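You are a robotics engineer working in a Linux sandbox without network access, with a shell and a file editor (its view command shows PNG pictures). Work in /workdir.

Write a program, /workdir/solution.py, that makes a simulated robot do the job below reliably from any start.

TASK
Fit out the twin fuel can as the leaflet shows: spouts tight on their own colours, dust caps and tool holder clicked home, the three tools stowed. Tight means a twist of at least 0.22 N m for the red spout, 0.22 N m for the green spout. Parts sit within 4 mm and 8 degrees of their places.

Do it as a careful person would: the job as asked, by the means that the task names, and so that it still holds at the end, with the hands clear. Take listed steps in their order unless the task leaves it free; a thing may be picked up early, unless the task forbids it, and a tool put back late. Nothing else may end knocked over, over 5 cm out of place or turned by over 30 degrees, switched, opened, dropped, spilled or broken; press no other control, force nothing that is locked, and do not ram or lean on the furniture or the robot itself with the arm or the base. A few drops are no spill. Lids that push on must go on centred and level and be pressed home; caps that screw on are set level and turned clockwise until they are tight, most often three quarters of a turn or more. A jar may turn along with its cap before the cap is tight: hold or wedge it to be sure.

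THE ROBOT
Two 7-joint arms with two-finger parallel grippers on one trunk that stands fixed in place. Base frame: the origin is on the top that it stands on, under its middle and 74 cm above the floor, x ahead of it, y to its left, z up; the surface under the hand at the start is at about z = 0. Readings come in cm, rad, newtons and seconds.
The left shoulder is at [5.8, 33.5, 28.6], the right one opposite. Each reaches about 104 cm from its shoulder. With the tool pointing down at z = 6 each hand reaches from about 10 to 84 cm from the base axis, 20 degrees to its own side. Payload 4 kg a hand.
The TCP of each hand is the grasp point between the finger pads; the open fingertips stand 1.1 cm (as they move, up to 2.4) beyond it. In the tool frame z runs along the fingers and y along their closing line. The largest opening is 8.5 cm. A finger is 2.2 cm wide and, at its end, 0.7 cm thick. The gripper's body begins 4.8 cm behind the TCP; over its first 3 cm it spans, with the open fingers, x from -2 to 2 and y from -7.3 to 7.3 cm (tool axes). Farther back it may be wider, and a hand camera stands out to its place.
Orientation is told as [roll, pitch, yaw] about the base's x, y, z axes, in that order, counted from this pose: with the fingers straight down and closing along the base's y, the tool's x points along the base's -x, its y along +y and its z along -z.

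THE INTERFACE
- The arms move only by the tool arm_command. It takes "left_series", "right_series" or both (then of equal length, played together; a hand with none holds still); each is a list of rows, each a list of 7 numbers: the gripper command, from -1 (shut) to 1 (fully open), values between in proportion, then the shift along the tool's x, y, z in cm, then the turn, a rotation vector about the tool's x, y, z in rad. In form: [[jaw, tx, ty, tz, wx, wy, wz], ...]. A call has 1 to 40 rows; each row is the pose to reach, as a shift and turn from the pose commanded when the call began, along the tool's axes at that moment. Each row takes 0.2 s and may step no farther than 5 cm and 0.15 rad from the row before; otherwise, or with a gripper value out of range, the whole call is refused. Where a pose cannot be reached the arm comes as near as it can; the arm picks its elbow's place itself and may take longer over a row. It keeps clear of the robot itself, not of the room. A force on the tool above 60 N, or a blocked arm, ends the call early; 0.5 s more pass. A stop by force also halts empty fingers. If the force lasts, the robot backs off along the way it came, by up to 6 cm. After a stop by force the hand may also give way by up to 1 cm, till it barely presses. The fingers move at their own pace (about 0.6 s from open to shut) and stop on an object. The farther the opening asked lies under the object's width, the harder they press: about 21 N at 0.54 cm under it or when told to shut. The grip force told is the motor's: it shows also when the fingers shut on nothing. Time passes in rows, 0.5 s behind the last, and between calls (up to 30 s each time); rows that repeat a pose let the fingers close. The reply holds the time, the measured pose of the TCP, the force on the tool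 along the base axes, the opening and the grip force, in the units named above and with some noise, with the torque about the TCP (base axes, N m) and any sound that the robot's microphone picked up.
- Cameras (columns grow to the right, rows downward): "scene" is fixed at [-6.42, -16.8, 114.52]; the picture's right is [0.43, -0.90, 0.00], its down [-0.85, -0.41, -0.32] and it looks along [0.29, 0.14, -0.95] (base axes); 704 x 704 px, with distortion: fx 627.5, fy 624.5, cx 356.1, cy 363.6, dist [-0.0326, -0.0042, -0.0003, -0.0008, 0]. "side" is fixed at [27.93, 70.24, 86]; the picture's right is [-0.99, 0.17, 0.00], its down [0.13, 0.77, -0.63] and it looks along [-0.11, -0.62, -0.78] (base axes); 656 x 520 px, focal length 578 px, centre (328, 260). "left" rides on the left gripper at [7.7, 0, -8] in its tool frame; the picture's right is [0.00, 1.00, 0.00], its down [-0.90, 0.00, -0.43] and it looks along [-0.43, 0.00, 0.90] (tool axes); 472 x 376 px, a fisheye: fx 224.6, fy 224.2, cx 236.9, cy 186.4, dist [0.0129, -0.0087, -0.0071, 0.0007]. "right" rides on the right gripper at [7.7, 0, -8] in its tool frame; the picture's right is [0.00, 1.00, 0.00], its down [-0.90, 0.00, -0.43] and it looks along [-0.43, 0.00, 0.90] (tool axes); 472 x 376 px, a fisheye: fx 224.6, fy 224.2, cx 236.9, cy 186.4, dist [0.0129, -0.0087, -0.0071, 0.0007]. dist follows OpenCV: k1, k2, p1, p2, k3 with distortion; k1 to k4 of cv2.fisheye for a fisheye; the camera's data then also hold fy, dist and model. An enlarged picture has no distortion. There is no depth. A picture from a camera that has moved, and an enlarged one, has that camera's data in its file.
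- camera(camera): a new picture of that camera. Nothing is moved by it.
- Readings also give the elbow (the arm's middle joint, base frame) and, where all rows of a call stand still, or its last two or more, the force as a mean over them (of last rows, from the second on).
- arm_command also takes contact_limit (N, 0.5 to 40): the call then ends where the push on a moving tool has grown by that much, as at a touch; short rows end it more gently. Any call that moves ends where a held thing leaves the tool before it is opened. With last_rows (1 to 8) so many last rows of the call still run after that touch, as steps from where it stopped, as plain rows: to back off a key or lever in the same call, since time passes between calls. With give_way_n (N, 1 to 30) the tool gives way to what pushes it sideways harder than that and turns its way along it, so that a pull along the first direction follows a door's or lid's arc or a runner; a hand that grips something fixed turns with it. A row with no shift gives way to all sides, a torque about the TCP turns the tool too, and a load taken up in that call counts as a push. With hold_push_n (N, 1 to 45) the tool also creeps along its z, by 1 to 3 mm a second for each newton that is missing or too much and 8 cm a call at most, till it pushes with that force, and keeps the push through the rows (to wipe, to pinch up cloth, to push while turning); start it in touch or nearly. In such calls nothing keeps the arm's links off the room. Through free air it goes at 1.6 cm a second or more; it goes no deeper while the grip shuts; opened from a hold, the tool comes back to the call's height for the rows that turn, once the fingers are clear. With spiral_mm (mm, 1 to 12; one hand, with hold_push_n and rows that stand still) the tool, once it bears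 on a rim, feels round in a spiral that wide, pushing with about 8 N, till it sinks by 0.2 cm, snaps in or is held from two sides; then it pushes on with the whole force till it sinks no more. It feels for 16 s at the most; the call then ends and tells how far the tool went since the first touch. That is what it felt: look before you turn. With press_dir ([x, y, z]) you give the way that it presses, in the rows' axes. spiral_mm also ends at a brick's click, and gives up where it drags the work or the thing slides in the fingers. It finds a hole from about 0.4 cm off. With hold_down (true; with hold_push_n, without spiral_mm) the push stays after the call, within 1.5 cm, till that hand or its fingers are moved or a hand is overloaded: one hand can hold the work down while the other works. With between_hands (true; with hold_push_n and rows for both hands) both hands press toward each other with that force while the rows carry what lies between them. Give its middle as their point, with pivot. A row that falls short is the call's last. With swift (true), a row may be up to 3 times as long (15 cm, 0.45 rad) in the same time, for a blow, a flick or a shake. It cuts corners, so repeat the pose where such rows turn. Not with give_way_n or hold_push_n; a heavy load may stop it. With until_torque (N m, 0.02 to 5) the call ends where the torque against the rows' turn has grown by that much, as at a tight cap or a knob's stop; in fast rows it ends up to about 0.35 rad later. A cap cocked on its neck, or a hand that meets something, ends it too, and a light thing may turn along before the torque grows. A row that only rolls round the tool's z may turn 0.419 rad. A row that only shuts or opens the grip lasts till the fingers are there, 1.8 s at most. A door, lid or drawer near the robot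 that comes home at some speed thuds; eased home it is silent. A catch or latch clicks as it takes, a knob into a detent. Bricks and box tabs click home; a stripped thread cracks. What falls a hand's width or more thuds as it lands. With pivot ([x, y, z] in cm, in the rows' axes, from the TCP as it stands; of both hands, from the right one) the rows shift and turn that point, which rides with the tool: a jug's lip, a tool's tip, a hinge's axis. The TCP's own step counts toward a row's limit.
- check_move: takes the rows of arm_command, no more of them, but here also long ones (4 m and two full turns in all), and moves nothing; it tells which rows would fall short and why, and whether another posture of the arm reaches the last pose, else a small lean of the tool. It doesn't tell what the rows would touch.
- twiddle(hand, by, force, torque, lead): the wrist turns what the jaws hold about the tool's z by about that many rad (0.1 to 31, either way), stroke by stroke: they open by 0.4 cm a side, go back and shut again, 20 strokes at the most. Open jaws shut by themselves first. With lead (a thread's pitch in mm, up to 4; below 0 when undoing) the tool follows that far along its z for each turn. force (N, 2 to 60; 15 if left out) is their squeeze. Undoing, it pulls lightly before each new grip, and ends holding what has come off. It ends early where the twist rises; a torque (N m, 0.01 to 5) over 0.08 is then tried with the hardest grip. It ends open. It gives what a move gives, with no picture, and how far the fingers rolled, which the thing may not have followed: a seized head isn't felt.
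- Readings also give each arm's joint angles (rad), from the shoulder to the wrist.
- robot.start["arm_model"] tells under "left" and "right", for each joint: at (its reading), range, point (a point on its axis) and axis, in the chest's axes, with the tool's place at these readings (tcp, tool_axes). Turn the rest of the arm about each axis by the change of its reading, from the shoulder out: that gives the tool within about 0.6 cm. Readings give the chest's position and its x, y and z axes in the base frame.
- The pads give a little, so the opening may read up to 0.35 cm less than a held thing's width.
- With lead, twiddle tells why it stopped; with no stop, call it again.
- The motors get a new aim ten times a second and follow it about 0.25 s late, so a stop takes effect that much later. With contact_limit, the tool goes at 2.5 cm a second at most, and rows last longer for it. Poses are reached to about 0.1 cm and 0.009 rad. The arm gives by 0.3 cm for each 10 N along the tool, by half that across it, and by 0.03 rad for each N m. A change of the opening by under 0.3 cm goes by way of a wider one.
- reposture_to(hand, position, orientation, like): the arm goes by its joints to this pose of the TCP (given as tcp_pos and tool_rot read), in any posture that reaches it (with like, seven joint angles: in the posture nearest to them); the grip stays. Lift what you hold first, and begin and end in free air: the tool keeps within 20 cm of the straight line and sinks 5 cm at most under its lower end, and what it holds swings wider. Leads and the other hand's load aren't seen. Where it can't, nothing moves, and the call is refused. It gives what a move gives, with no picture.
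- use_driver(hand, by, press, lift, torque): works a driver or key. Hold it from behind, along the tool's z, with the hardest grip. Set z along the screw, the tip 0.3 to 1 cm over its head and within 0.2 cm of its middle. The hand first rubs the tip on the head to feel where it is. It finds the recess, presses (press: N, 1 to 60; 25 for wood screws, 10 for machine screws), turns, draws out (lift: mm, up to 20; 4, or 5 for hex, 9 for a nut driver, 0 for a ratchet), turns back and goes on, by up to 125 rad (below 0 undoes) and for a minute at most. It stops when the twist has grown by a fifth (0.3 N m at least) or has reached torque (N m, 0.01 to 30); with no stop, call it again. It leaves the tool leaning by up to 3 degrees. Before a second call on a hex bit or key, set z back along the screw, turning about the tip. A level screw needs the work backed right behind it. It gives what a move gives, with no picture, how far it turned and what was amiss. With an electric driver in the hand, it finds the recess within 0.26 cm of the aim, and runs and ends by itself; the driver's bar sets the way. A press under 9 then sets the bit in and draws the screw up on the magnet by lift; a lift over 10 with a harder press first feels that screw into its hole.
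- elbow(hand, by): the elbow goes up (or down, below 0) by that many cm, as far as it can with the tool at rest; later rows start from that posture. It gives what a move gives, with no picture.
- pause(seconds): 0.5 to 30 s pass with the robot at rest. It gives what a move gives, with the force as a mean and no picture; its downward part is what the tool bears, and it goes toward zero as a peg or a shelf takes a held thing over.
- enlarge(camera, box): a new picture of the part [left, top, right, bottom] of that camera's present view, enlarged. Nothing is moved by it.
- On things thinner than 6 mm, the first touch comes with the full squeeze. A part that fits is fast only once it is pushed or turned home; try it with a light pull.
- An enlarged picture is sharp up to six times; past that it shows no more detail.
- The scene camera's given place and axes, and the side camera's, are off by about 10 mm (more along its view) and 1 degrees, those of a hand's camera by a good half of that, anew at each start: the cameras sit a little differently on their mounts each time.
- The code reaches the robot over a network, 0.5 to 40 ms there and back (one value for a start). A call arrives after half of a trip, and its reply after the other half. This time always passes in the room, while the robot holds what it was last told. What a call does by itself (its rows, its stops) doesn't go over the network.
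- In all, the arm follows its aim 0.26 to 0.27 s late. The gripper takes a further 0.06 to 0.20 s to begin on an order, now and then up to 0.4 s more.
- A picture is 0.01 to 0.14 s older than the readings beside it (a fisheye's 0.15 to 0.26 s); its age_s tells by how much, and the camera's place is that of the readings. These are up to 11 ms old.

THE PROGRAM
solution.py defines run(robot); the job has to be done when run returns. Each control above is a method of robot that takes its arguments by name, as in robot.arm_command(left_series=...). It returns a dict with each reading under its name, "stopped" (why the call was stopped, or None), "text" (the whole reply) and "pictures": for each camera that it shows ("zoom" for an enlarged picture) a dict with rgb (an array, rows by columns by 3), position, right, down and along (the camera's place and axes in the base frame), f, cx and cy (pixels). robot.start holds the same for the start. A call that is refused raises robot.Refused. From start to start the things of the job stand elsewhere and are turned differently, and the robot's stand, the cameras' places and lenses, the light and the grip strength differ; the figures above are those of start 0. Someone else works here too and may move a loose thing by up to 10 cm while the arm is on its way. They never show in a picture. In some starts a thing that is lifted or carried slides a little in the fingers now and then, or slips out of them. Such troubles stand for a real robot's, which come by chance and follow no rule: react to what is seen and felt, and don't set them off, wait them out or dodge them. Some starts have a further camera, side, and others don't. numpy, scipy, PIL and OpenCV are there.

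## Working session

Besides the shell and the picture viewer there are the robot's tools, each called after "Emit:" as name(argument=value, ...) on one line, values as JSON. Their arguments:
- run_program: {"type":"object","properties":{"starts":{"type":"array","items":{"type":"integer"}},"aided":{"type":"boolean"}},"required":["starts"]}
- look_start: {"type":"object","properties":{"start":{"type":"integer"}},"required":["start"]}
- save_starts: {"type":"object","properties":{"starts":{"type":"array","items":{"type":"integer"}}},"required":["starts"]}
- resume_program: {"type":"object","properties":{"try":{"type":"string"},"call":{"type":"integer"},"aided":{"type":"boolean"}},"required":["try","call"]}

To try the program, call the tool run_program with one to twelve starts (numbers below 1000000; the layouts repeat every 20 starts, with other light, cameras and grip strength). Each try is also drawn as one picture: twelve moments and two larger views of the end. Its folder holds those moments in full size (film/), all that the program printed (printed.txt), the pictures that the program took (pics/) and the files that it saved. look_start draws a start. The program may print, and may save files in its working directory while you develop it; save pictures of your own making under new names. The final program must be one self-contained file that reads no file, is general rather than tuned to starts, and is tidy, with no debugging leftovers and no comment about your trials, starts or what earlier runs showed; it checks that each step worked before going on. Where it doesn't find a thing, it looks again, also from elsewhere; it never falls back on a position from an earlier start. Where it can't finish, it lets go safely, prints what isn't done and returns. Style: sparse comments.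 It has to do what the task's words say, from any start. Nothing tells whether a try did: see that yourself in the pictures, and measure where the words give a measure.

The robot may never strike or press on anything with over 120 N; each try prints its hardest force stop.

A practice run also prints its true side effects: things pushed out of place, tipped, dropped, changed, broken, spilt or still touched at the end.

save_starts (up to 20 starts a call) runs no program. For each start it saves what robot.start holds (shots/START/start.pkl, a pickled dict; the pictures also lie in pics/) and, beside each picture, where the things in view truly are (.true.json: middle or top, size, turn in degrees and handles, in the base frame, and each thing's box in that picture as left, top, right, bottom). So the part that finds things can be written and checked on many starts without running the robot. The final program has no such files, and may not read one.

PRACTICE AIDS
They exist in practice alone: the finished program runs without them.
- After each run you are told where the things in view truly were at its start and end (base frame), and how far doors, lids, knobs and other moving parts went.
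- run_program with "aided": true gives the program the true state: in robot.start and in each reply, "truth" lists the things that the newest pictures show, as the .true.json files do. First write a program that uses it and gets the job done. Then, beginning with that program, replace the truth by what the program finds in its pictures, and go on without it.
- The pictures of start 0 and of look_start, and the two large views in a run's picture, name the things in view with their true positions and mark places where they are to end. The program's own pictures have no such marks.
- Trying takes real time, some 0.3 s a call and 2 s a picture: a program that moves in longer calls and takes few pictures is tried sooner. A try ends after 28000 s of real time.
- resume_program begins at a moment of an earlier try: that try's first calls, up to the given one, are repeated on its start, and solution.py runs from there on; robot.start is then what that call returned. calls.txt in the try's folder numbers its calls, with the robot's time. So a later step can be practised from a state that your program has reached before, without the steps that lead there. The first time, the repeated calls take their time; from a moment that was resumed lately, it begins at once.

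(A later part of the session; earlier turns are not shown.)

```bash
cd /workdir && cat src/20_shapes.py; cat dev/off.py; ls; ls tries 2>/dev/null | tail -20
```

```text
# ---------------------------------------------------------------- shapes

def circle(radius, z, x=0.0, y=0.0, step=0.22):
    """An edge is a list of rows: a point and the edge's direction there."""
    a = ring_of(max(16, int(2 * np.pi * radius / step)))
    return np.c_[x + radius * np.cos(a), y + radius * np.sin(a), z + 0 * a,
                 -np.sin(a), np.cos(a), 0 * a]


def line(start, end, step=0.22):
    start, along = np.array(start, float), np.subtract(end, start)
    count = max(2, int(norm(along) / step))
    share = (np.arange(count)[:, None] + 0.5) / count
    return np.c_[start + share * along, np.tile(along / norm(along), (count, 1))]


def polyline(corners, step=0.22):
    return np.vstack([line(a, b, step) for a, b in zip(corners, corners[1:])])


def rectangle(x, y, z, step=0.22):
    return polyline([(x[i], y[j], z) for i, j in ((0, 0), (1, 0), (1, 1), (0, 1), (0, 0))], step)


def carry_edges(pose, rows):
    return np.c_[carry(pose, rows[:, :3]), rows[:, 3:] @ pose[:3, :3].T]


def flanks(low, high, eye, step):
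    """Outline of a cone about z, given by two (radius, z), as seen from eye."""
    (r0, z0), (r1, z1) = low, high
    cosine = (r0 + (r1 - r0) / (z1 - z0) * (eye[2] - z0)) / max(np.hypot(*eye[:2]), 1e-6)
    if abs(cosine) > 0.9:
        return np.zeros((0, 6))
    sides = np.arctan2(eye[1], eye[0]) + np.array([1, -1]) * np.arccos(cosine)
    return np.vstack([line((r0 * np.cos(a), r0 * np.sin(a), z0),
                           (r1 * np.cos(a), r1 * np.sin(a), z1), step) for a in sides])


def rod(start, end, radius):
    """A cylinder as a cone with its own frame."""
    along = np.subtract(end, start)
    mount = shift(*start) @ turn("z", np.arctan2(along[1], along[0]))
    mount = mount @ turn("y", angle_between(along, (0, 0, 1)))
    return (radius, 0), (radius, norm(along)), mount, 0.4 if norm(along) > 3 else 0.2


def hull_of(solid):
    rim = solid[6] * np.c_[np.cos(ring_of(12)), np.sin(ring_of(12)), np.zeros(12)]
    return (solid[:3] + solid[3:6] * grid(*[(-1, 1)] * 3)[:, None] + rim).reshape(-1, 3)


class Shape:
    """Solids for keeping clear of a thing, edges for finding it in pictures."""

    def __init__(self, solids, edges=(), cones=(), body=None, profile=()):
        self.solids = np.array(solids)
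        self.fixed_edges = np.vstack([np.zeros((0, 6)), *edges])
        self.outline = np.vstack([self.fixed_edges, *(circle(*each) for each in profile)])[:, :3]
        self.cones = cones
        self.body = body
        self.round = bool(profile)
        reach = self.solids[:, 3:6] + np.outer(self.solids[:, 6], [1, 1, 0])
        self.low = (self.solids[:, :3] - reach).min(0)
        self.high = (self.solids[:, :3] + reach).max(0)
        self.middle = (self.low + self.high) / 2
        self.corners = grid(*zip(self.low, self.high))
        self.hulls = [hull_of(solid) for solid in self.solids]

    def edges(self, eye):
        rows = [self.fixed_edges]
        for low, high, mount, step in self.cones:
            rows.append(carry_edges(mount, flanks(low, high, carry(inv(mount), eye[None])[0], step)))
        return np.vstack(rows)

    def contains(self, points):
        if self.body:
            return self.body(points)
        return solid_distance(self.solids, points) < -0.015

    def balls(self):
        """Balls (x, y, z, radius) that cover the solids."""
        balls = []
        for solid in self.solids:
            half = solid[3:6] + [solid[6], solid[6], 0]
            radius = np.clip(half.min(), 0.6, 1.6)
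            inner = np.maximum(half - radius, 0)
            axes = [np.linspace(-h, h, int(np.ceil(1.5 * h / radius)) + 1) for h in inner]
            centres = grid(*axes) + solid[:3]
            centres = centres[solid_distance([solid], centres) < 0.1 - 0.6 * min(radius, half.min())]
            balls.append(np.c_[centres, np.full(len(centres), 1.1 * radius)])
        return np.vstack(balls)


def lathe(profile, circles, solids, bore=0.0, skip=(), steps=(0.22, 0.22)):
    """A turned part from its outer profile of (radius, z)."""
    radii, heights = np.array(profile, float).T

    def body(points):
        radius = np.hypot(points[..., 0], points[..., 1])
        outer = np.interp(points[..., 2], heights, radii, left=0, right=0)
        return (radius < outer - 0.015) & (radius > bore + 0.015)

    cones = [(a, b, np.eye(4), steps[1]) for a, b in zip(profile, profile[1:])
             if b[1] - a[1] > 0.5 and a not in skip]
    return Shape(solids, [circle(*c, step=steps[0]) for c in circles], cones, body, profile)


HALVES = {"red": (-13.24, 1.655), "green": (4.51, 13.22)}
NECK_X = {"red": -9.2, "green": 9.2}
FLANGE_TOP, NECK_TOP, RAIL_TOP = 16.7, 19.2, 15.2
HOLDER_SEAT = shift(0, -9.6, 8.5)
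HOLDER_TOP = 9.8


def can_shape():
    side, top, round_ = 6.74, 16.0, 1.34
    solids = [block(x, (-side, side), (0, top), round_) for x in HALVES.values()]
    solids += [block((-3.3, 4.85), (-6.93, 5), (1, 15.1)),
               block((-4.8, 4.2), (1.1, 3.1), (15, 21.6), 0.9),
               block((-1.5, 1.5), (-7.93, -7.58), (8.5, 14.2)),
               block((-1.0, 1.0), (-7.93, -7.58), (8.5, RAIL_TOP)),
               block((-2.2, 2.2), (-8.6, -6.9), (7.75, 8.5))]
    edges = [polyline([(-1.5, -7.93, 8.5), (-1.5, -7.93, 14.2), (-1.03, -7.93, RAIL_TOP),
                       (1.03, -7.93, RAIL_TOP), (1.5, -7.93, 14.2), (1.5, -7.93, 8.5)]),
             line((-1, -7.6, RAIL_TOP), (1, -7.6, RAIL_TOP)),
             line((-3.2, -6.93, 15.1), (4.7, -6.93, 15.1))]
    cones, cores, bores = [], [], []
    y, z = side - round_, top - round_
    for low, high in np.add(list(HALVES.values()), (round_, -round_)):
        cores.append(block((low, high), (-y, y), (0, z)))
        rim = [(low, -y, z), (high, -y, z), (high, y, z), (low, y, z)]
        for corner, following in zip(rim, rim[1:] + rim):
            cones += [rod(corner, following, round_), rod(corner, (*corner[:2], 4), round_)]
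    for x in NECK_X.values():
        solids += [post(2.75, (16, FLANGE_TOP), x), post(1.87, (16, NECK_TOP), x)]
        bores.append(post(1.6, (16, NECK_TOP + 1), x))
        edges += [circle(r, z, x) for r, z in
                  ((1.6, NECK_TOP), (1.85, NECK_TOP), (2.75, FLANGE_TOP), (2.75, 16))]
        cones.append(rod((x, 0, 17.4), (x, 0, 18.8), 1.95))

    def body(points):
        inner = np.minimum(solid_distance(cores, points) - round_, solid_distance(solids[2:], points))
        return (inner < -0.015) & (solid_distance(bores, points) > 0.015)

    return Shape(solids, edges, cones, body)


def holder_shape():
    top = HOLDER_TOP
    solids = [block((-6, 6), (-1.59, 1.59), (0, top))]
    edges = [rectangle((-6, 6), (-1.59, 1.59), top), rectangle((-6, 6), (-1.59, 1.59), 0, 0.4),
             rectangle((-2.74, 2.74), (-1.17, 1.17), top),
             circle(0.75, top, -4.5), circle(1.13, top, 4.5)]
    for side in (-1, 1):
        solids.append(block(sorted((side, 2 * side)), (1.5, 2.48), (0, 6.93)))
        edges += [line((6 * side, y, 0), (6 * side, y, top), 0.3) for y in (-1.59, 1.59)]
        edges += [line((x * side, 2.48, 0), (x * side, 2.48, 6.93), 0.4) for x in (0.97, 2.0)]
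        edges.append(polyline([(2 * side, 1.6, 6.93), (2 * side, 2.48, 6.93), (side, 2.48, 6.93)]))
    return Shape(solids, edges)


def wedge_shape():
    heights, halves = (0, 8, 11), (0.14, 1.07, 1.07)
    edges = [polyline([(x, side * y, z) for y, z in zip(halves, heights)])
             for x in (-2.59, 2.59) for side in (-1, 1)]
    edges += [rectangle((-2.59, 2.59), (-y, y), z) for y, z in ((0.14, 0), (1.07, 11))]

    def body(points):
        half = np.interp(points[..., 2], heights, halves, left=0, right=0)
        return (np.abs(points[..., 0]) < 2.57) & (np.abs(points[..., 1]) < half - 0.015)

    return Shape([block((-2.6, 2.6), (-0.6, 0.6), (0, 4)),
                  block((-2.6, 2.6), (-1.1, 1.1), (4, 11))], edges, body=body)


SPANNER_HEAD = 15.03


def spanner_shape():
    blade = np.array([(0.305, 0.05, 0), (0.375, 0.185, 1.34), (0.345, 0.305, 2.08)])
    edges = [polyline(list(blade * (x, y, 1)), 0.12) for x in (-1, 1) for y in (-1, 1)]
    edges.append(line((-0.3, 0, 0), (0.3, 0, 0), 0.08))
    for radius, ends in ((1.08, (-3.385, -1.0)), (0.92, (2.38, 0.7))):
        hexagon = [(radius * np.sin(a), SPANNER_HEAD + radius * np.cos(a))
                   for a in np.arange(7) * np.pi / 3]
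        edges += [polyline([(x, *corner) for corner in hexagon], 0.25) for x in ends]
        edges += [line((ends[0], *corner), (ends[1], *corner), 0.3) for corner in hexagon[1:]]

    def body(points):
        x, y, z = np.moveaxis(points, -1, 0)
        socket = np.interp(x, (-3.385, -1.0, -0.9, 0.6, 0.7, 2.38),
                           (1.06, 1.06, 0.83, 0.83, 0.9, 0.9), left=0, right=0)
        head = np.maximum(np.abs(y) / 0.866, 0.577 * np.abs(y) + np.abs(z - SPANNER_HEAD)) < socket
        shaft = (np.hypot(x, y) < 0.36) & (z > 2.08) & (z < SPANNER_HEAD)
        width, depth = (np.interp(z, blade[:, 2], half, left=0, right=0) for half in blade.T[:2])
        return head | shaft | (np.abs(x) < width - 0.015) & (np.abs(y) < depth - 0.015)

    return Shape([post(0.4, (0, 14)), block((-3.4, 2.4), (-1.1, 1.1), (14, 16.1))],
                 edges, [rod((0, 0, 2.08), (0, 0, 14.2), 0.38)], body)


def tray_shape(x, y, height, rests):
    """A tray of half sizes x and y; its y runs away from the robot."""
    solids = [block((-x, x), (-y, y), (0, 0.4)), *rests]
    for side in (-1, 1):
        solids.append(block((-x, x), sorted((side * y, side * (y - 0.5))), (0, height)))
        solids.append(block(sorted((side * x, side * (x - 0.5))), (-y, y), (0, height)))
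    edges = [line((1.5 - x, side * y, height), (x - 1.5, side * y, height), 0.8) for side in (-1, 1)]
    edges += [line((side * x, 1.5 - y, height), (side * x, y - 1.5, height), 0.8) for side in (-1, 1)]
    return Shape(solids, edges)


def leaflet_shape():
    solids = [block((-21, 21), (0.58 * z - 9.7, 9.7), (0, z + 2.65)) for z in np.arange(10) * 2.65]
    edges = [line((-21, y, z), (21, y, z), 1.0)
             for y, z in ((-9.6, 0.3), (-5.1, 8.9), (-0.5, 16.4), (5.6, 26.5))]
    edges += [line((x, -9.6, 0.3), (x, 5.6, 26.5), 0.6) for x in (-21, 21)]
    return Shape(solids, edges, body=lambda points: points[..., 1] > 0.58 * points[..., 2] - 9)


WALL = Shape([block((-150, 150), (0, 30), (0, 29)), block((-150, 150), (-4, 30), (26, 29)),
              block((-150, 150), (4, 30), (0, 150))],
             [line((-40, y, z), (10, y, z), 1.0) for y, z in ((-0.1, 0), (-4.03, 26), (-4.03, 29))])
LEAFLET = leaflet_shape()
CAN = can_shape()
HOLDER = holder_shape()
WEDGE = wedge_shape()
SPANNER = spanner_shape()
RING = lathe([(2.6, 0), (2.6, 0.6)], [(r, z) for r in (2.08, 2.595) for z in (0.02, 0.58)],
             [post(2.6, (0, 0.6))], bore=2.08)
STRAINER = lathe([(1.25, 0), (1.4, 2.84), (1.9, 2.85), (1.9, 3.57)],
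                 [(1.9, 2.85), (1.9, 3.56), (1.337, 3.6)],
                 [post(1.4, (0, 2.85)), post(1.9, (2.85, 3.6))], skip=[(1.25, 0)])
SPOUT = lathe([(2.45, 0), (2.45, 3.05), (1.05, 4.92), (0.95, 8.15), (1.25, 8.16), (1.25, 8.45),
               (0.85, 8.46), (0.85, 9.85), (0.7, 10)],
              [(2.45, 0), (2.44, 3.07), (1.25, 8.16), (1.25, 8.45), (0.85, 9.85), (0.55, 10)],
              [post(2.5, (0, 3.6)), post(1.7, (3.6, 4.6)), post(1.2, (4.6, 8.45)),
               post(0.85, (8.45, 10))])
CAP = lathe([(1.25, 0), (1.25, 2), (1.05, 2.2)], [(0.88, 0), (1.25, 0), (1.25, 2), (1.05, 2.2)],
            [post(1.25, (0, 2.2))])
CRAYON = lathe(*[[(0.5, 0), (0.785, 0.4), (0.785, 10.4), (0.7, 10.5)]] * 2,
               [post(0.8, (0, 10.5))], steps=(0.13, 0.3))
BLUE_TRAY = tray_shape(10, 14.5, 1.2, [
    block((x - 2.9, x + 2.9), (y - 0.25, y + 0.25), (0, 1.2))
    for x in (-4.2, 4.2) for y in (-10.05, -7.75)])
TOOL_TRAY = tray_shape(12.3, 14.5, 1.6, [
    block((-8.6, -4.6), (-1.4, -0.8), (0, 1.2)),
    *(block((-1.05, 1.45), (y - 0.35, y + 0.35), (0, 2)) for y in (-10.05, -4.35)),
    *(block((4, 9.2), (y - 0.3, y + 0.3), (0, 1.4)) for y in (-10.15, -4.3))])


class Thing:
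    """Something on the table. A fitted part has a seat on the can and rides with it."""

    def __init__(self, name, shape, colour=None, pose=None):
        self.name, self.shape, self.colour, self.pose = name, shape, colour, pose
        self.seat = self.last_place = None
        self.riders = []

    def put(self, pose):
        if self.pose is not None:
            self.last_place = self.middle()
        self.pose = pose
        for rider in self.riders:
            rider.put(None if pose is None else pose @ rider.seat)

    def middle(self, pose=None):
        return carry(self.pose if pose is None else pose, self.shape.middle[None])[0]

    def edges(self, eye):
        rows = [self.shape.edges(eye)]
        for rider in self.riders:
            rows.append(carry_edges(rider.seat, rider.edges(carry(inv(rider.seat), eye[None])[0])))
        return np.vstack(rows)
"""offline access to the fits of a run"""
import sys, glob, pickle, json, os, time
sys.path.insert(0, '/workdir/dev')
src = ''.join(open(p).read() + '\n' for p in sorted(glob.glob('/workdir/src/*.py')))
tmp = '/tmp/off_src_%d.py' % os.getpid(); open(tmp, 'w').write(src); exec(compile(src, tmp, 'exec'))
np.set_printoptions(precision=2, suppress=True, linewidth=200)
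_start = pickle.load(open('/workdir/shots/0/start.pkl', 'rb'))
class R0: start = _start
@functools.cache
def pic_files(run):
    calls = [int(l.split()[0]) for l in open(f'/workdir/runs/{run}/calls.txt') if l.split()[-1] == 'enlarge']
    files = sorted(glob.glob(f'/workdir/runs/{run}/pics/*_zoom.png'), key=lambda p: int(os.path.basename(p).split('_')[0]))
    assert len(calls) == len(files), (len(calls), len(files))
    return dict(zip(calls, files))
def load_view(run, index, balls, carried, error, by):
    f = pic_files(run)[index]; p = json.load(open(f[:-3] + 'json')); p['rgb'] = cv2.imread(f)[:, :, ::-1]
    class L: pass
    L.error = error
    v = View(p, L, balls.astype(float), {by[n]: q for n, q in carried.items()}); v.index = index; v.raw = p['rgb']
    return v
def load_fit(run, n):
    d = pickle.load(open(f'/workdir/runs/{run}/fits/{n}.pkl', 'rb'))
    job = Job(R0); by = {t.name: t for t in job.room.things}
    for name, t in by.items():
        t.pose, t.seat = d['things'][name]
        if t.seat is not None: job.can.riders.append(t)
    d['views'] = [load_view(run, *v, by) for v in d['views']]
    d['job'], d['thing'] = job, by[d['thing']]
    return d
def overlay(view, room, thing, pose, size=420, crop=None, zoom=1):
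    im = np.ascontiguousarray(view.raw[:, :, ::-1])
    im = cv2.resize(im, None, fx=zoom, fy=zoom, interpolation=cv2.INTER_CUBIC)
    rows = visible_edges(room, thing, pose, view)
    px = (view.pixels(carry(pose, rows[:, :3])) + 0.5) * zoom - 0.5
    for u, v in px: cv2.circle(im, (int(round(u * 16)), int(round(v * 16))), 18, (0, 255, 255), -1, cv2.LINE_AA, 4)
    if crop is not None:
        c = (view.pixels(carry(pose, np.array([crop[:3]], float)))[0] * zoom).astype(int); r = int(crop[3] * view.scale(carry(pose, np.array([crop[:3]], float)))[0] * zoom)
        im = cv2.getRectSubPix(im, (2 * r, 2 * r), tuple(map(float, c)))
    return cv2.resize(im, (size, size), interpolation=cv2.INTER_AREA)
def sheet(images, cols, path='/tmp/m.png'):
    images = list(images); images += [0 * images[0]] * (-len(images) % cols)
    cv2.imwrite(path, np.vstack([np.hstack(images[i:i + cols]) for i in range(0, len(images), cols)]))
dev
pics
runs
shots
solution.py
src
start0
```

```bash
cd /workdir/runs && ls -d 031* && for s in 99 93; do echo "=== $s"; cat 031_start$s/printed.txt | cut -c1-150 | head -20; grep -n '!! install' 031_start$s/log.txt | cut -c1-150; done; cat /tmp/tw.py; python /tmp/tw.py 031 | cut -c1-220
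```

```text
031_start82
031_start83
031_start84
031_start85
031_start86
031_start88
031_start89
031_start92
031_start93
031_start94
031_start98
031_start99
=== 99
Trying again: the spanner is not where it was
Trying again: no hand can bring the spanner to its place
The can is fitted out.
533: 984 1458 3162   !! install the spanner is not where it was
551:1011 1545 3268   !! install no hand can bring the spanner to its place
=== 93
Trying again: the sealing ring of the green side has moved
Trying again: the right arm fell short
Trying again: no hand can bring the dust cap of the green side to its place
The can is fitted out.
103: 176  324  971   !! install the sealing ring of the green side has moved
293: 502  785 1898   !! install the right arm fell short
409: 727 1120 2558   !! install no hand can bring the dust cap of the green side to its place
import re,sys,glob
for f in sorted(glob.glob('runs/%s_start*/log.txt'%sys.argv[1])):
    print('==',f)
    mode=None; out=''
    lasty=None; cany=None
    for l in open(f):
        m=re.search(r'fit\d+ (spout of the .|can) .*true tilt \S+ yaw (\S+)',l)
        if m:
            if m[1]=='can':
                if m[2]!=cany: out+=' can:'+m[2]; cany=m[2]
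            elif mode and m[2]!=lasty: out+=' sp:'+m[2]; lasty=m[2]
        if ' install ' in l and '!!' not in l:
            if out.strip() and mode: print(out)
            out=''; mode='spout' in l; lasty=None; cany=None
        if ' run_down ' in l and '!!' not in l: out+=' |RD'; lasty=None
        if ' tighten ' in l and '!!' not in l: out+=' |TI'; lasty=None
        if ' take ' in l and mode and re.search(r'gap (4|5)\.',l): out+=' take '+re.search(r'T\[.*?\]',l)[0]+' g'+l.split()[-1]
        if ' twist ' in l: out+=' '+l.split()[4]
```

```bash
cd /workdir && python /tmp/tw.py 031 | cut -c1-260; sed -n 500,575p runs/031_start99/log.txt | cut -c1-210
```

```text
== runs/031_start82/log.txt
 sp:97.0 sp:144.0 can:175.0 |RD sp:144.0 |TI sp:139.0 take T[-0.12 -0.16  0.3 ] g31.3 0.15 -0.07 0.35 0.45 can:174.0 sp:136.0
 sp:-122.0 sp:-144.0 can:174.0 |RD sp:-144.0 |TI sp:-145.0 take T[-0.09  0.02  0.05] g30.2 0.12 -0.05 0.12 0.04 0.25 0.21 0.10 0.37 0.40 0.12 0.49 -0.09 0.55 0.08 0.51 0.35 can:169.0 sp:-157.0
== runs/031_start83/log.txt
== runs/031_start84/log.txt
 sp:33.0 sp:29.0 can:97.0 |RD sp:28.0 |TI sp:27.0 take T[ 0.04  0.01 -0.02] g29.0 0.20 0.08 0.19 0.30 0.29 0.41 0.55 0.53 can:96.0 sp:21.0
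 sp:114.0 sp:110.0 can:96.0 |RD sp:110.0 |TI sp:106.0 take T[-0.23 -0.09  0.21] g29.0 0.33 -0.05 0.33 -0.06 -0.03 -0.24 0.12 0.08 0.32 0.44 0.42 0.24 -0.09 0.62 0.59 0.19 -0.00 0.08 0.45 0.58 can:86.0 sp:91.0
== runs/031_start85/log.txt
 sp:162.0 sp:33.0 can:33.0 |RD sp:33.0 |TI sp:32.0 take T[ 0.19 -0.23  0.13] g31.0 0.13 0.15 0.21 0.08 0.36 0.40 0.41 0.50 can:32.0 sp:26.0
 sp:-104.0 sp:-105.0 sp:-89.0 can:32.0 |RD sp:-89.0 |TI sp:-95.0 take T[0.15 0.13 0.02] g30.3 0.50 0.05 0.23 -0.13 0.54 0.02 -0.06 0.04 0.37 0.54 can:27.0 sp:-103.0
== runs/031_start86/log.txt
 sp:29.0 sp:48.0 can:-15.0 |RD sp:48.0 |TI sp:45.0 take T[0.24 0.05 0.19] g38.1 0.31 0.08 0.16 0.12 0.17 0.53 0.59 0.13 0.30 -0.28 0.35 0.64 can:-18.0 sp:36.0
 sp:-127.0 sp:136.0 can:-18.0 |RD sp:136.0 |TI sp:131.0 take T[-0.13  0.18  0.05] g37.8 0.21 0.24 0.43 0.17 0.19 -0.02 0.61 0.30 can:-22.0 sp:125.0
== runs/031_start88/log.txt
 sp:-126.0 sp:-127.0 sp:144.0 can:137.0 sp:143.0 |RD sp:143.0 |TI sp:144.0 take T[ 0.05 -0.03 -0.03] g34.0 0.00 -0.09 0.19 0.05 0.27 0.22 0.40 0.15 0.38 0.48 can:136.0 sp:136.0
 sp:-84.0 sp:-99.0 can:136.0 |RD sp:-99.0 |TI sp:-98.0 take T[ 0.03  0.09 -0.02] g33.3 -0.02 0.10 0.18 0.20 0.16 -0.10 0.34 0.42 0.02 0.07 0.58 0.49 can:135.0 sp:-108.0
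== runs/031_start89/log.txt
 sp:118.0 sp:4.0 can:20.0 |RD sp:4.0 |TI sp:4.0 take T[-0.09 -0.05 -0.02] g31.4 0.11 0.17 0.14 0.20 0.24 -0.11 0.47 0.24 0.53 0.31 can:18.0 sp:-5.0
 sp:106.0 sp:107.0 sp:97.0 can:18.0 |RD sp:97.0 |TI sp:96.0 take T[-0.15 -0.14  0.  ] g32.4 0.18 0.21 0.22 0.10 0.24 0.11 0.44 0.26 0.55 0.55 sp:88.0
== runs/031_start92/log.txt
 sp:-112.0 sp:-117.0 sp:-147.0 can:87.0 |RD sp:-147.0 |TI sp:-147.0 take T[ 0.04 -0.11  0.02] g24.3 0.00 0.14 0.12 -0.01 0.25 0.25 0.27 0.13 0.38 0.30 0.42 0.38 can:86.0 sp:-156.0
 sp:118.0 sp:-113.0 can:86.0 |RD sp:-113.0 |TI sp:-113.0 take T[-0.05 -0.12  0.04] g23.8 0.04 0.15 0.21 -0.03 0.29 0.18 0.29 0.20 0.31 0.11 0.31 0.20 0.43 0.43 can:85.0 sp:-121.0
== runs/031_start93/log.txt
 sp:123.0 sp:21.0 can:88.0 |RD sp:21.0 |TI sp:21.0 take T[ 0.03 -0.04  0.07] g23.8 0.03 -0.01 0.11 0.13 0.22 0.13 0.36 0.35 0.37 0.42 0.28 0.26 0.34 0.36 0.42 0.36 0.47 0.26 0.21 -0.02 can:87.0 sp:12.0
 sp:132.0 sp:85.0 can:87.0 |RD sp:86.0 |TI sp:87.0 take T[0.03 0.02 0.04] g24.0 0.01 0.02 0.13 0.11 0.13 0.20 0.28 0.13 0.33 0.09 0.47 0.50 sp:79.0
== runs/031_start94/log.txt
 sp:140.0 sp:106.0 can:4.0 |RD sp:106.0 |TI sp:100.0 take T[-0.27 -0.01  0.17] g37.8 0.31 0.56 0.01 0.30 0.52 0.19 0.15 0.39 0.53 0.56 can:-1.0 sp:92.0
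 sp:-101.0 sp:-100.0 sp:-97.0 can:-1.0 |RD sp:-96.0 |TI sp:-98.0 take T[-0.01 -0.11  0.14] g37.6 0.19 0.24 0.35 0.30 0.28 0.17 0.06 0.04 0.22 0.19 0.37 0.43 can:-4.0 sp:-108.0
== runs/031_start98/log.txt
 sp:31.0 sp:12.0 can:-84.0 |RD sp:12.0 |TI sp:10.0 take T[ 0.02 -0.35  0.11] g36.8 0.01 -0.05 0.13 -0.11 0.62 0.42 can:-83.0 sp:6.0
 sp:-24.0 sp:-32.0 can:-83.0 |RD sp:-32.0 |TI sp:-37.0
 can:-82.0 sp:-37.0 |RD sp:-37.0 |TI sp:-37.0
 can:-81.0 sp:-37.0 |RD sp:-37.0 |TI sp:-36.0
 can:-80.0 sp:-36.0 |RD sp:-36.0 |TI sp:-32.0 take T[-0.18  0.04  0.15] g36.8 0.44 -0.13 0.30 -0.17 -0.23 0.35 0.23 0.16 0.41 0.73 can:-82.0 sp:-40.0
== runs/031_start99/log.txt
 sp:-12.0 sp:14.0 can:-79.0 |RD sp:14.0 |TI sp:9.0 take T[-0.14  0.44  0.13] g41.9 0.39 0.32 0.56 0.18 0.31 0.24 0.34 0.03 0.52 0.52 can:-83.0 sp:1.0
 sp:-53.0 sp:-16.0 can:-83.0 |RD sp:-16.0 |TI sp:-21.0 take T[-0.03  0.15 -0.2 ] g41.5 0.32 0.20 0.60 0.45 can:-81.0 sp:-22.0
 930 1362 3051   glance left crayon
 932 1362 3058     fit209 can v2 sup 0.87 n 1443 mid [39.04 -4.63 10.8 ] tilt 0.0 x -82 z -143 moved 0.02 err [-0.12 -0.06 -0.52] true tilt 0 yaw -81.0
 932 1362 3059    fit210 crayon v2 sup 0.82 n 188 mid [ 31.14 -10.5   16.58] tilt 3.0  moved 0.25 err [-0.06 -0.1  -0.22] true tilt 0 yaw -157.0
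 932 1362 3059    sits True [ 0.   -0.13 -0.21] rot [ 0.24  3.04 -0.  ]
 932 1362 3059  SNAP 932 spanner
 932 1362 3059  install spanner
 932 1362 3059   locate spanner
 932 1362 3059    inspect spanner
 940 1386 3081      fit211 spanner v2 sup 0.87 n 443 mid [ 32.51 -27.99   1.59] tilt 90.3 x -88 z -178 moved 0.10 err [0.01 0.01 0.09] true tilt 90 yaw -88.0
 940 1386 3082      fit212 spanner v2 sup 0.65 n 442 mid [ 32.45 -28.99   1.53] tilt 90.4 x 92 z -178 moved 0.05 err [-0.05 -0.99  0.03] true tilt 90 yaw -88.0
 940 1386 3082   fetch spanner
 940 1386 3086    choose left lean -90 w 0.8 open 2.8 cost 0.5
 948 1412 3107     fit213 spanner v1 sup 0.91 n 201 mid [ 32.46 -28.02   1.59] tilt 90.3 x -88 z -178 moved 0.10 err [-0.04 -0.02  0.09] true tilt 90 yaw -88.0
 948 1412 3107     fit214 spanner v1 sup 0.91 n 201 mid [ 32.46 -28.02   1.58] tilt 90.3 x -88 z -178 moved 0.00 err [-0.04 -0.02  0.08] true tilt 90 yaw -88.0
 951 1415 3111     fit215 spanner v1 sup 0.86 n 161 mid [ 32.45 -28.     1.58] tilt 90.3 x -89 z -179 moved 0.02 err [-0.05 -0.    0.08] true tilt 90 yaw -88.0
 951 1415 3112     fit216 spanner v2 sup 0.91 n 362 mid [ 32.45 -28.01   1.58] tilt 90.3 x -88 z -178 moved 0.01 err [-0.05 -0.01  0.08] true tilt 90 yaw -88.0
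 963 1426 3121    take l [ 28.98 -28.8    3.2 ] tilt 4 F[-0.27 -0.2   0.11] T[-0.02  0.05  0.01] gap 0.8 q7 -1.41 held [ 40.53 -28.39   1.59] tilt 90.3 grip 41.8
 969 1433 3132     fit217 spanner v2 sup 0.91 n 215 mid [ 32.75 -28.05  13.37] tilt 85.3 x -89 z -179 moved 0.35 err [ 0.25 -0.05 -0.13] true tilt 90 yaw -89.0
 969 1433 3132     fit218 spanner v2 sup 0.89 n 212 mid [ 32.39 -28.07  13.58] tilt 90.1 x -88 z -178 moved 0.09 err [-0.11 -0.07  0.08] true tilt 90 yaw -89.0
 969 1433 3132     fit219 spanner v2 sup 0.89 n 212 mid [ 32.38 -28.05  13.5 ] tilt 91.0 x -89 z -179 moved 0.13 err [-0.12 -0.05  0.  ] true tilt 90 yaw -89.0
 969 1433 3133    feel [11.78  0.06  2.59] l [ 28.99 -28.75  15.21] tilt 4 F[ 0.09 -0.01 -0.96] T[-0.05 -0.04  0.02] gap 0.8 q7 -1.36 held [ 40.78 -28.35  12.68] tilt 85.3
 969 1433 3133   pass_over left spanner
 969 1433 3134   set_down left spanner
 973 1443 3145    arm_command ["stopped in row 8 (left hand): the force on the tool changed by as much as was asked; the commanded pose now lies on the row's line, as far along as the tool got"]
 976 1448 3149    let_go left
 976 1448 3149   fetch spanner
 976 1448 3151    choose left lean -90 w 0.8 open 2.8 cost 0.2
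 981 1454 3157     fit220 spanner v1 sup 0.69 n 205 mid [21.72 -8.4   1.52] tilt 89.7 x -148 z 122 moved 0.10 err [-0.18 -0.4   0.82] true tilt 87 yaw -150.0
 981 1454 3157     fit221 spanner v1 sup 0.68 n 205 mid [21.72 -8.4   1.52] tilt 89.7 x -148 z 122 moved 0.00 err [-0.18 -0.4   0.82] true tilt 87 yaw -150.0
 984 1458 3162     fit222 spanner v1 sup 0.69 n 168 mid [21.44 -7.97  1.52] tilt 89.7 x -148 z 122 moved 0.03 err [-0.46  0.03  0.82] true tilt 87 yaw -150.0
 984 1458 3162     fit223 spanner v2 sup 0.59 n 373 mid [21.46 -7.97  1.52] tilt 89.7 x -148 z 122 moved 0.02 err [-0.44  0.03  0.82] true tilt 87 yaw -150.0
 984 1458 3162    confirm FAILED spanner
 984 1458 3162    !! fetch the spanner is not where it was
 984 1458 3162   !! install the spanner is not where it was
 985 1460 3164  SNAP 985 spanner
 985 1460 3164  install spanner
 985 1460 3164   locate spanner
 985 1460 3164    seek spanner
1002 1505 3217      fit224 spanner v4 sup 0.67 n 869 mid [21.57 -8.2   0.81] tilt 90.2 x -152 z 118 moved 0.40 err [-0.33 -0.2   0.11] true tilt 87 yaw -150.0
1002 1505 3218      fit225 spanner v4 sup 0.72 n 448 mid [48.64 18.28  1.43] tilt 90.0 x -2 z -92 moved 0.58 err [26.74 26.28  0.73] true tilt 87 yaw -150.0
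1002 1505 3218      fit226 spanner v4 sup 0.69 n 240 mid [42.04 12.31  0.63] tilt 91.2 x 89 z -1 moved 0.68 err [20.14 20.31 -0.07] true tilt 87 yaw -150.0
1002 1505 3226      fit227 spanner v4 sup 0.75 n 862 mid [21.38 -8.24  0.59] tilt 89.1 x 26 z 116 moved 0.60 err [-0.52 -0.24 -0.11] true tilt 87 yaw -150.0
1002 1505 3228      fit228 spanner v4 sup 0.63 n 270 mid [41.85 13.3   0.74] tilt 90.8 x -91 z -1 moved 0.56 err [19.95 21.3   0.04] true tilt 87 yaw -150.0
1002 1505 3229      fit229 spanner v4 sup 0.46 n 662 mid [ 28.33 -23.54   0.65] tilt 90.9 x 95 z -174 moved 0.56 err [  6.43 -15.54  -0.05] true tilt 87 yaw -150.0
1002 1505 3229     identify spanner True [21.38 -8.24  0.59]
1002 1505 3229     inspect spanner
1011 1545 3263       fit230 spanner v2 sup 0.53 n 396 mid [20.92 -8.84  0.27] tilt 88.7 x 31 z 121 moved 0.18 err [-0.98 -0.84 -0.43] true tilt 87 yaw -150.0
1011 1545 3264       fit231 spanner v2 sup 0.65 n 402 mid [21.73 -8.25  0.43] tilt 88.4 x -149 z 121 moved 0.10 err [-0.17 -0.25 -0.27] true tilt 87 yaw -150.0
1011 1545 3264   fetch spanner
1011 1545 3268     !! choose no hand can bring the spanner to its place
1011 1545 3268    !! fetch no hand can bring the spanner to its place
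1011 1545 3268   !! install no hand can bring the spanner to its place
1011 1545 3268  SNAP 1011 spanner
1011 1545 3268  install spanner
1011 1545 3268   locate spanner
1011 1545 3268    inspect spanner
1018 1559 3284      fit232 spanner v2 sup 0.89 n 402 mid [21.89 -8.05  0.74] tilt 86.8 x -150 z 120 moved 0.21 err [-0.01 -0.05  0.04] true tilt 87 yaw -150.0
1018 1559 3284      fit233 spanner v2 sup 0.62 n 422 mid [20.83 -8.65  0.61] tilt 87.1 x 31 z 122 moved 0.10 err [-1.07 -0.65 -0.09] true tilt 87 yaw -150.0
1018 1559 3284   fetch spanner
1018 1559 3287    choose left lean 90 w 0.8 open 2.8 cost 0.4
1028 1589 3316     fit234 spanner v1 sup 0.66 n 214 mid [21.65 -8.15  0.74] tilt 86.8 x -149 z 121 moved 0.09 err [-0.25 -0.15  0.04] true tilt 87 yaw -150.0
1028 1589 3316     fit235 spanner v1 sup 0.66 n 215 mid [21.66 -8.15  0.74] tilt 86.8 x -149 z 121 moved 0.00 err [-0.24 -0.15  0.04] true tilt 87 yaw -150.0
1031 1592 3320     fit236 spanner v1 sup 0.60 n 200 mid [21.67 -8.13  0.74] tilt 86.8 x -149 z 121 moved 0.02 err [-0.23 -0.13  0.04] true tilt 87 yaw -150.0
1031 1592 3321     fit237 spanner v2 sup 0.65 n 415 mid [21.66 -8.14  0.74] tilt 86.8 x -149 z 121 moved 0.01 err [-0.24 -0.14  0.04] true tilt 87 yaw -150.0
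1039 1600 3329    take l [19.43 -5.58  2.86] tilt 5 F[0.43 0.23 0.83] T[ 0.   -0.07 -0.03] gap 0.8 q7 2.35 held [ 25.46 -15.33   0.27] tilt 86.8 grip 41.9
1045 1608 3341     fit238 spanner v2 sup 0.88 n 256 mid [21.66 -8.21 12.66] tilt 87.2 x -149 z 121 moved 0.15 err [-0.04 -0.11 -0.04] true tilt 87 yaw -149.0
1045 1608 3341     fit239 spanner v2 sup 0.81 n 239 mid [21.62 -8.12 12.27] tilt 83.1 x -149 z 121 moved 0.48 err [-0.08 -0.02 -0.43] true tilt 87 yaw -149.0
1045 1608 3341     fit240 spanner v2 sup 0.88 n 256 mid [21.66 -8.21 12.66] tilt 87.1 x -149 z 121 moved 0.15 err [-0.04 -0.11 -0.04] true tilt 87 yaw -149.0
1045 1608 3342    feel [-11.48  -0.12   1.92] l [19.5  -5.64 14.81] tilt 5 F[ 0.35  0.15 -1.08] T[-0.03  0.01 -0.01] gap 0.8 q7 2.51 held [ 25.37 -15.36  12.24] tilt 87.2
1045 1608 3342   pass_over left spanner
1053 1625 3374     fit241 spanner v3 sup 0.92 n 405 mid [44.83  8.58 44.67] tilt 88.4 x 2 z -90 moved 0.12 err [-0.07  0.08  0.07] true tilt 88 yaw 2.0
1053 1625 3374     fit242 spanner v3 sup 0.92 n 405 mid [44.83  8.58 44.67] tilt 88.4 x 2 z -90 moved 0.12 err [-0.07  0.08  0.07] true tilt 88 yaw 2.0
1053 1625 3375     fit243 spanner v3 sup 0.92 n 405 mid [44.83  8.58 44.67] tilt 88.4 x 2 z -90 moved 0.12 err [-0.07  0.08  0.07] true tilt 88 yaw 2.0
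1053 1625 3375    feel [-11.5   -0.     1.85] l [43.86  5.19 46.5 ] tilt 44 F[-0.18  0.24 -0.93] T[ 0.02 -0.01  0.02] gap 0.8 q7 0.20 held [45.16 16.64 44.79] tilt 88.4
1062 1637 3391    take r [43.92  0.08 44.  ] tilt 88 F[-0.39 -0.24 -0.01] T[ 0.01 -0.07  0.  ] gap 2.21 q7 -1.57 held [45.23 16.63 44.88] tilt 88.7 grip 41.8
1068 1640 3399     fit244 spanner v3 sup 0.88 n 409 mid [44.85  8.57 44.61] tilt 87.9 x 2 z -90 moved 0.09 err [-0.05  0.07  0.01] true tilt 88 yaw 2.0
```

```bash
cd /workdir && sed -n '270,312p' runs/031_start93/log.txt | cut -c1-230; echo ...; sed -n '392,425p' runs/031_start93/log.txt | cut -c1-200
```

```text
 482  753 1826    twist 0.36 r [29.67 -6.08 19.91] tilt 45 F[-0.34 -0.98 13.04] T[-0.04  0.12  0.37] gap 4.92 q7 -0.67 held [29.23 -5.34 17.26] tilt 0.3
 483  754 1831    twist 0.42 r [29.65 -6.09 19.88] tilt 45 F[ 0.51 -0.75 12.37] T[ 0.19 -0.02  0.42] gap 4.92 q7 -0.68 held [29.23 -5.35 17.23] tilt 0.3
 484  755 1834    twist 0.36 r [29.65 -6.09 19.87] tilt 45 F[ 0.1  -1.13 12.76] T[-0.06  0.14  0.36] gap 4.92 q7 -0.68 held [29.23 -5.35 17.22] tilt 0.2
 485  756 1838    twist 0.47 r [29.63 -6.11 19.86] tilt 45 F[ 0.07 -1.44 13.58] T[0.01 0.07 0.48] gap 4.92 q7 -0.68 held [29.23 -5.36 17.21] tilt 0.4
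 486  758 1841    twist 0.26 r [29.62 -6.11 19.86] tilt 45 F[ 0.04 -1.55 11.2 ] T[ 0.39 -0.07  0.27] gap 4.92 q7 -0.68 held [29.22 -5.36 17.21] tilt 0.3
 487  759 1846    twist 0.21 r [29.53 -6.12 19.83] tilt 45 F[ 0.48  0.27 12.34] T[-0.01  0.18  0.21] gap 4.92 q7 -0.68 held [29.16 -5.35 17.18] tilt 0.4
 488  760 1849    twist -0.02 r [29.53 -6.13 19.82] tilt 45 F[-0.02  0.21 12.78] T[-0.08  0.19 -0.02] gap 4.88 q7 -0.68 held [29.16 -5.36 17.17] tilt 0.3
 492  766 1860    let_go right
 492  766 1860   glance right spout of the red side
 494  766 1869     fit113 can v2 sup 0.90 n 1429 mid [30.62  3.69 10.8 ] tilt 0.0 x 87 z 7 moved 0.02 err [ 0.09 -0.1  -0.36] true tilt 0 yaw 87.0
 494  766 1870    fit114 spout of the r v2 sup 0.86 n 476 mid [29.1  -5.3  22.28] tilt 0.4  moved 0.18 err [-0.1   0.1  -0.12] true tilt 0 yaw 12.0
 494  766 1870    sits True [-0.06  0.13 -0.12] rot [-0.2   0.32  0.  ]
 494  766 1870  SNAP 494 spout of the green side
 494  766 1870  install spout of the green side
 494  766 1870   locate spout of the green side
 494  766 1870   fetch spout of the green side
 494  766 1876    choose right lean -15 w 2.5 open 4.5 cost 0.7
 496  778 1889    REFUSED reposture_to it found no way there; nothing moved
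 497  780 1891    REFUSED reposture_to it found no way there; nothing moved
 498  782 1894    REFUSED reposture_to it found no way there; nothing moved
 499  783 1895    REFUSED reposture_to it found no way there; nothing moved
 502  785 1898    arm_command ['right hand out of reach, approached as far as the arm can: row 1 (row 1: the arm would meet the other arm; short by 0.7 cm and 0.017 rad)']
 502  785 1898    !! fetch the right arm fell short
 502  785 1898   !! install the right arm fell short
 502  785 1898  SNAP 502 spout of the green side
 502  785 1898  install spout of the green side
 502  785 1898   locate spout of the green side
 502  785 1898    inspect spout of the green side
 511  811 1932      fit115 spout of the g v2 sup 0.82 n 468 mid [15.57 36.47  5.  ] tilt 0.2  moved 0.09 err [-0.23  0.07  0.  ] true tilt 0 yaw 132.0
 511  811 1932   fetch spout of the green side
 511  811 1935    choose right lean -30 w 2.5 open 4.5 cost 0.4
 519  832 1961     fit116 spout of the g v1 sup 0.84 n 227 mid [15.63 36.44  4.8 ] tilt 0.2  moved 0.26 err [-0.17  0.04 -0.2 ] true tilt 0 yaw 132.0
 519  832 1961     fit117 spout of the g v1 sup 0.86 n 226 mid [15.63 36.44  4.8 ] tilt 0.2  moved 0.00 err [-0.17  0.04 -0.2 ] true tilt 0 yaw 132.0
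 522  835 1967     fit118 spout of the g v1 sup 0.82 n 234 mid [15.61 36.43  4.86] tilt 0.4  moved 0.29 err [-0.19  0.03 -0.14] true tilt 0 yaw 132.0
 522  835 1968     fit119 spout of the g v2 sup 0.86 n 464 mid [15.65 36.41  4.9 ] tilt 0.1  moved 0.07 err [-0.15  0.01 -0.1 ] true tilt 0 yaw 132.0
 530  844 1978    take r [16.   36.18  8.9 ] tilt 30 F[-0.1   0.24  0.06] T[ 0.01  0.02 -0.01] gap 2.4 q7 -1.68 held [15.65 36.38 -0.13] tilt 0.1 grip 23.6
 536  850 1993     fit120 spout of the g v2 sup 0.78 n 355 mid [15.63 36.49 17.01] tilt 0.6  moved 0.13 err [-0.17  0.09 -0.09] true tilt 0 yaw 132.0
 536  850 1994     fit121 spout of the g v2 sup 0.78 n 354 mid [15.63 36.49 17.01] tilt 0.7  moved 0.13 err [-0.17  0.09 -0.09] true tilt 0 yaw 132.0
 536  850 1994    feel [ 4.06 -0.03  7.98] r [16.06 36.23 20.95] tilt 30 F[-0.04  0.07 -0.27] T[ 0.01 -0.01  0.01] gap 2.4 q7 -1.78 held [15.68 36.5  12.01] tilt 0.6
 536  850 1994   bring right spout of the green side .
 541  856 2008     fit122 spout of the g v2 sup 0.74 n 357 mid [30.11 12.82 29.46] tilt 0.3  moved 0.06 err [-0.09  0.12 -0.14] true tilt 0 yaw 85.0
 541  856 2008     fit123 spout of the g v2 sup 0.74 n 357 mid [30.11 12.82 29.46] tilt 0.3  moved 0.06 err [-0.09  0.12 -0.14] true tilt 0 yaw 85.0
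 541  856 2008    feel [ 4.1  -0.01  8.02] r [30.26 12.35 33.46] tilt 30 F[-0.07 -0.04 -0.59] T[ 0.   -0.01 -0.03] gap 2.4 q7 -2.30 held [30.1  12.8  24.46] tilt 0.3
...
 720 1112 2529    ease_in -> . l [29.1  -5.26 29.3 ] tilt 0 F[-0.3  0.3  0.6] T[0.02 0.02 0.01] gap 2.4 q7 -0.21 held [29.08 -5.33 26.78] tilt 0.1
 720 1112 2529    ease 0.06 0.03 0.07 0.12 0.07 0.09 0.09 0.02 0.02
 721 1114 2535     arm_command ["stopped in row 7 (left hand): the force on the tool changed by as much as was asked; the commanded pose now lies on the row's line, as far along as the tool got"]
 721 1114 2535    lower -> 0.1 l [29.09 -5.25 28.47] tilt 0 F[-1.   0.8  0. ] T[0.01 0.01 0.01] gap 2.4 q7 -0.21 held [29.07 -5.31 25.95] tilt 0.0
 722 1116 2540     arm_command ['heard: snap']
 722 1116 2540    push 12 l [29.08 -5.23 28.34] tilt 0 F[-1.69  4.23  9.97] T[0.06 0.   0.09] gap 2.4 q7 -0.21 held [29.07 -5.3  25.82] tilt 0.2
 725 1120 2547   let_go left
 725 1120 2547   glance left dust cap of the red side
 727 1120 2554     fit150 can v2 sup 0.89 n 1071 mid [30.5   3.77 10.8 ] tilt 0.0 x 87 z 80 moved 0.02 err [-0.03 -0.03  0.13] true tilt 0 yaw 87.0
 727 1120 2554    fit151 dust cap of th v2 sup 0.86 n 200 mid [29.09 -5.35 27.04] tilt 1.0  moved 0.09 err [-0.11  0.05  0.14] true tilt 0 yaw 26.0
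 727 1120 2555    sits True [-0.03  0.01  0.09] rot [-0.01  0.99  0.  ]
 727 1120 2555  SNAP 727 dust cap of the green side
 727 1120 2555  install dust cap of the green side
 727 1120 2555   locate dust cap of the green side
 727 1120 2555   fetch dust cap of the green side
 727 1120 2558     !! choose no hand can bring the dust cap of the green side to its place
 727 1120 2558    !! fetch no hand can bring the dust cap of the green side to its place
 727 1120 2558   !! install no hand can bring the dust cap of the green side to its place
 727 1120 2558  SNAP 727 dust cap of the green side
 727 1120 2558  install dust cap of the green side
 727 1120 2558   locate dust cap of the green side
 727 1120 2558    inspect dust cap of the green side
 734 1137 2579      fit152 dust cap of th v2 sup 0.88 n 200 mid [31.4  20.62  1.23] tilt 0.1  moved 0.11 err [-0.1   0.02  0.13] true tilt 0 yaw 69.0
 734 1137 2580      fit153 dust cap of th v2 sup 0.72 n 192 mid [31.4  20.62  1.03] tilt 179.9 x -170 z -110 moved 0.05 err [-0.1   0.02 -0.07] true tilt 0 yaw 69.0
 734 1137 2580   fetch dust cap of the green side
 734 1137 2583    choose left lean -30 w 2.5 open 4.5 cost 1.4
 740 1149 2595     fit154 dust cap of th v1 sup 0.87 n 100 mid [31.44 20.55  1.15] tilt 0.0  moved 0.18 err [-0.06 -0.05  0.05] true tilt 0 yaw 69.0
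 740 1149 2595     fit155 dust cap of th v1 sup 0.87 n 100 mid [31.44 20.55  1.15] tilt 0.1  moved 0.00 err [-0.06 -0.05  0.05] true tilt 0 yaw 69.0
 743 1152 2600     fit156 dust cap of th v1 sup 0.81 n 79 mid [31.43 20.49  1.14] tilt 0.3  moved 0.45 err [-0.07 -0.11  0.04] true tilt 0 yaw 69.0
 743 1152 2601     fit157 dust cap of th v2 sup 0.88 n 180 mid [31.44 20.58  1.19] tilt 0.1  moved 0.10 err [-0.06 -0.02  0.09] true tilt 0 yaw 69.0
 747 1158 2608    take l [31.59 21.32  2.69] tilt 30 F[0.11 0.21 0.07] T[ 0.   -0.01 -0.02] gap 2.44 q7 -0.23 held [31.41 20.61  0.1 ] tilt 0.3 grip 23.6
 752 1165 2620     fit158 dust cap of th v1 sup 0.70 n 75 mid [31.39 20.65 13.18] tilt 0.1  moved 0.08 err [-0.11 -0.05  0.08] true tilt 0 yaw 70.0
 752 1165 2620     fit159 dust cap of th v1 sup 0.70 n 75 mid [31.39 20.65 13.18] tilt 0.1  moved 0.08 err [-0.11 -0.05  0.08] true tilt 0 yaw 70.0
 752 1165 2620    feel [ 0.62 -0.05  2.66] l [31.63 21.39 14.7 ] tilt 30 F[0.19 0.03 0.13] T[ 0.01 -0.02  0.  ] gap 2.44 q7 -0.69 held [31.39 20.65 12.08] tilt 0.1
```

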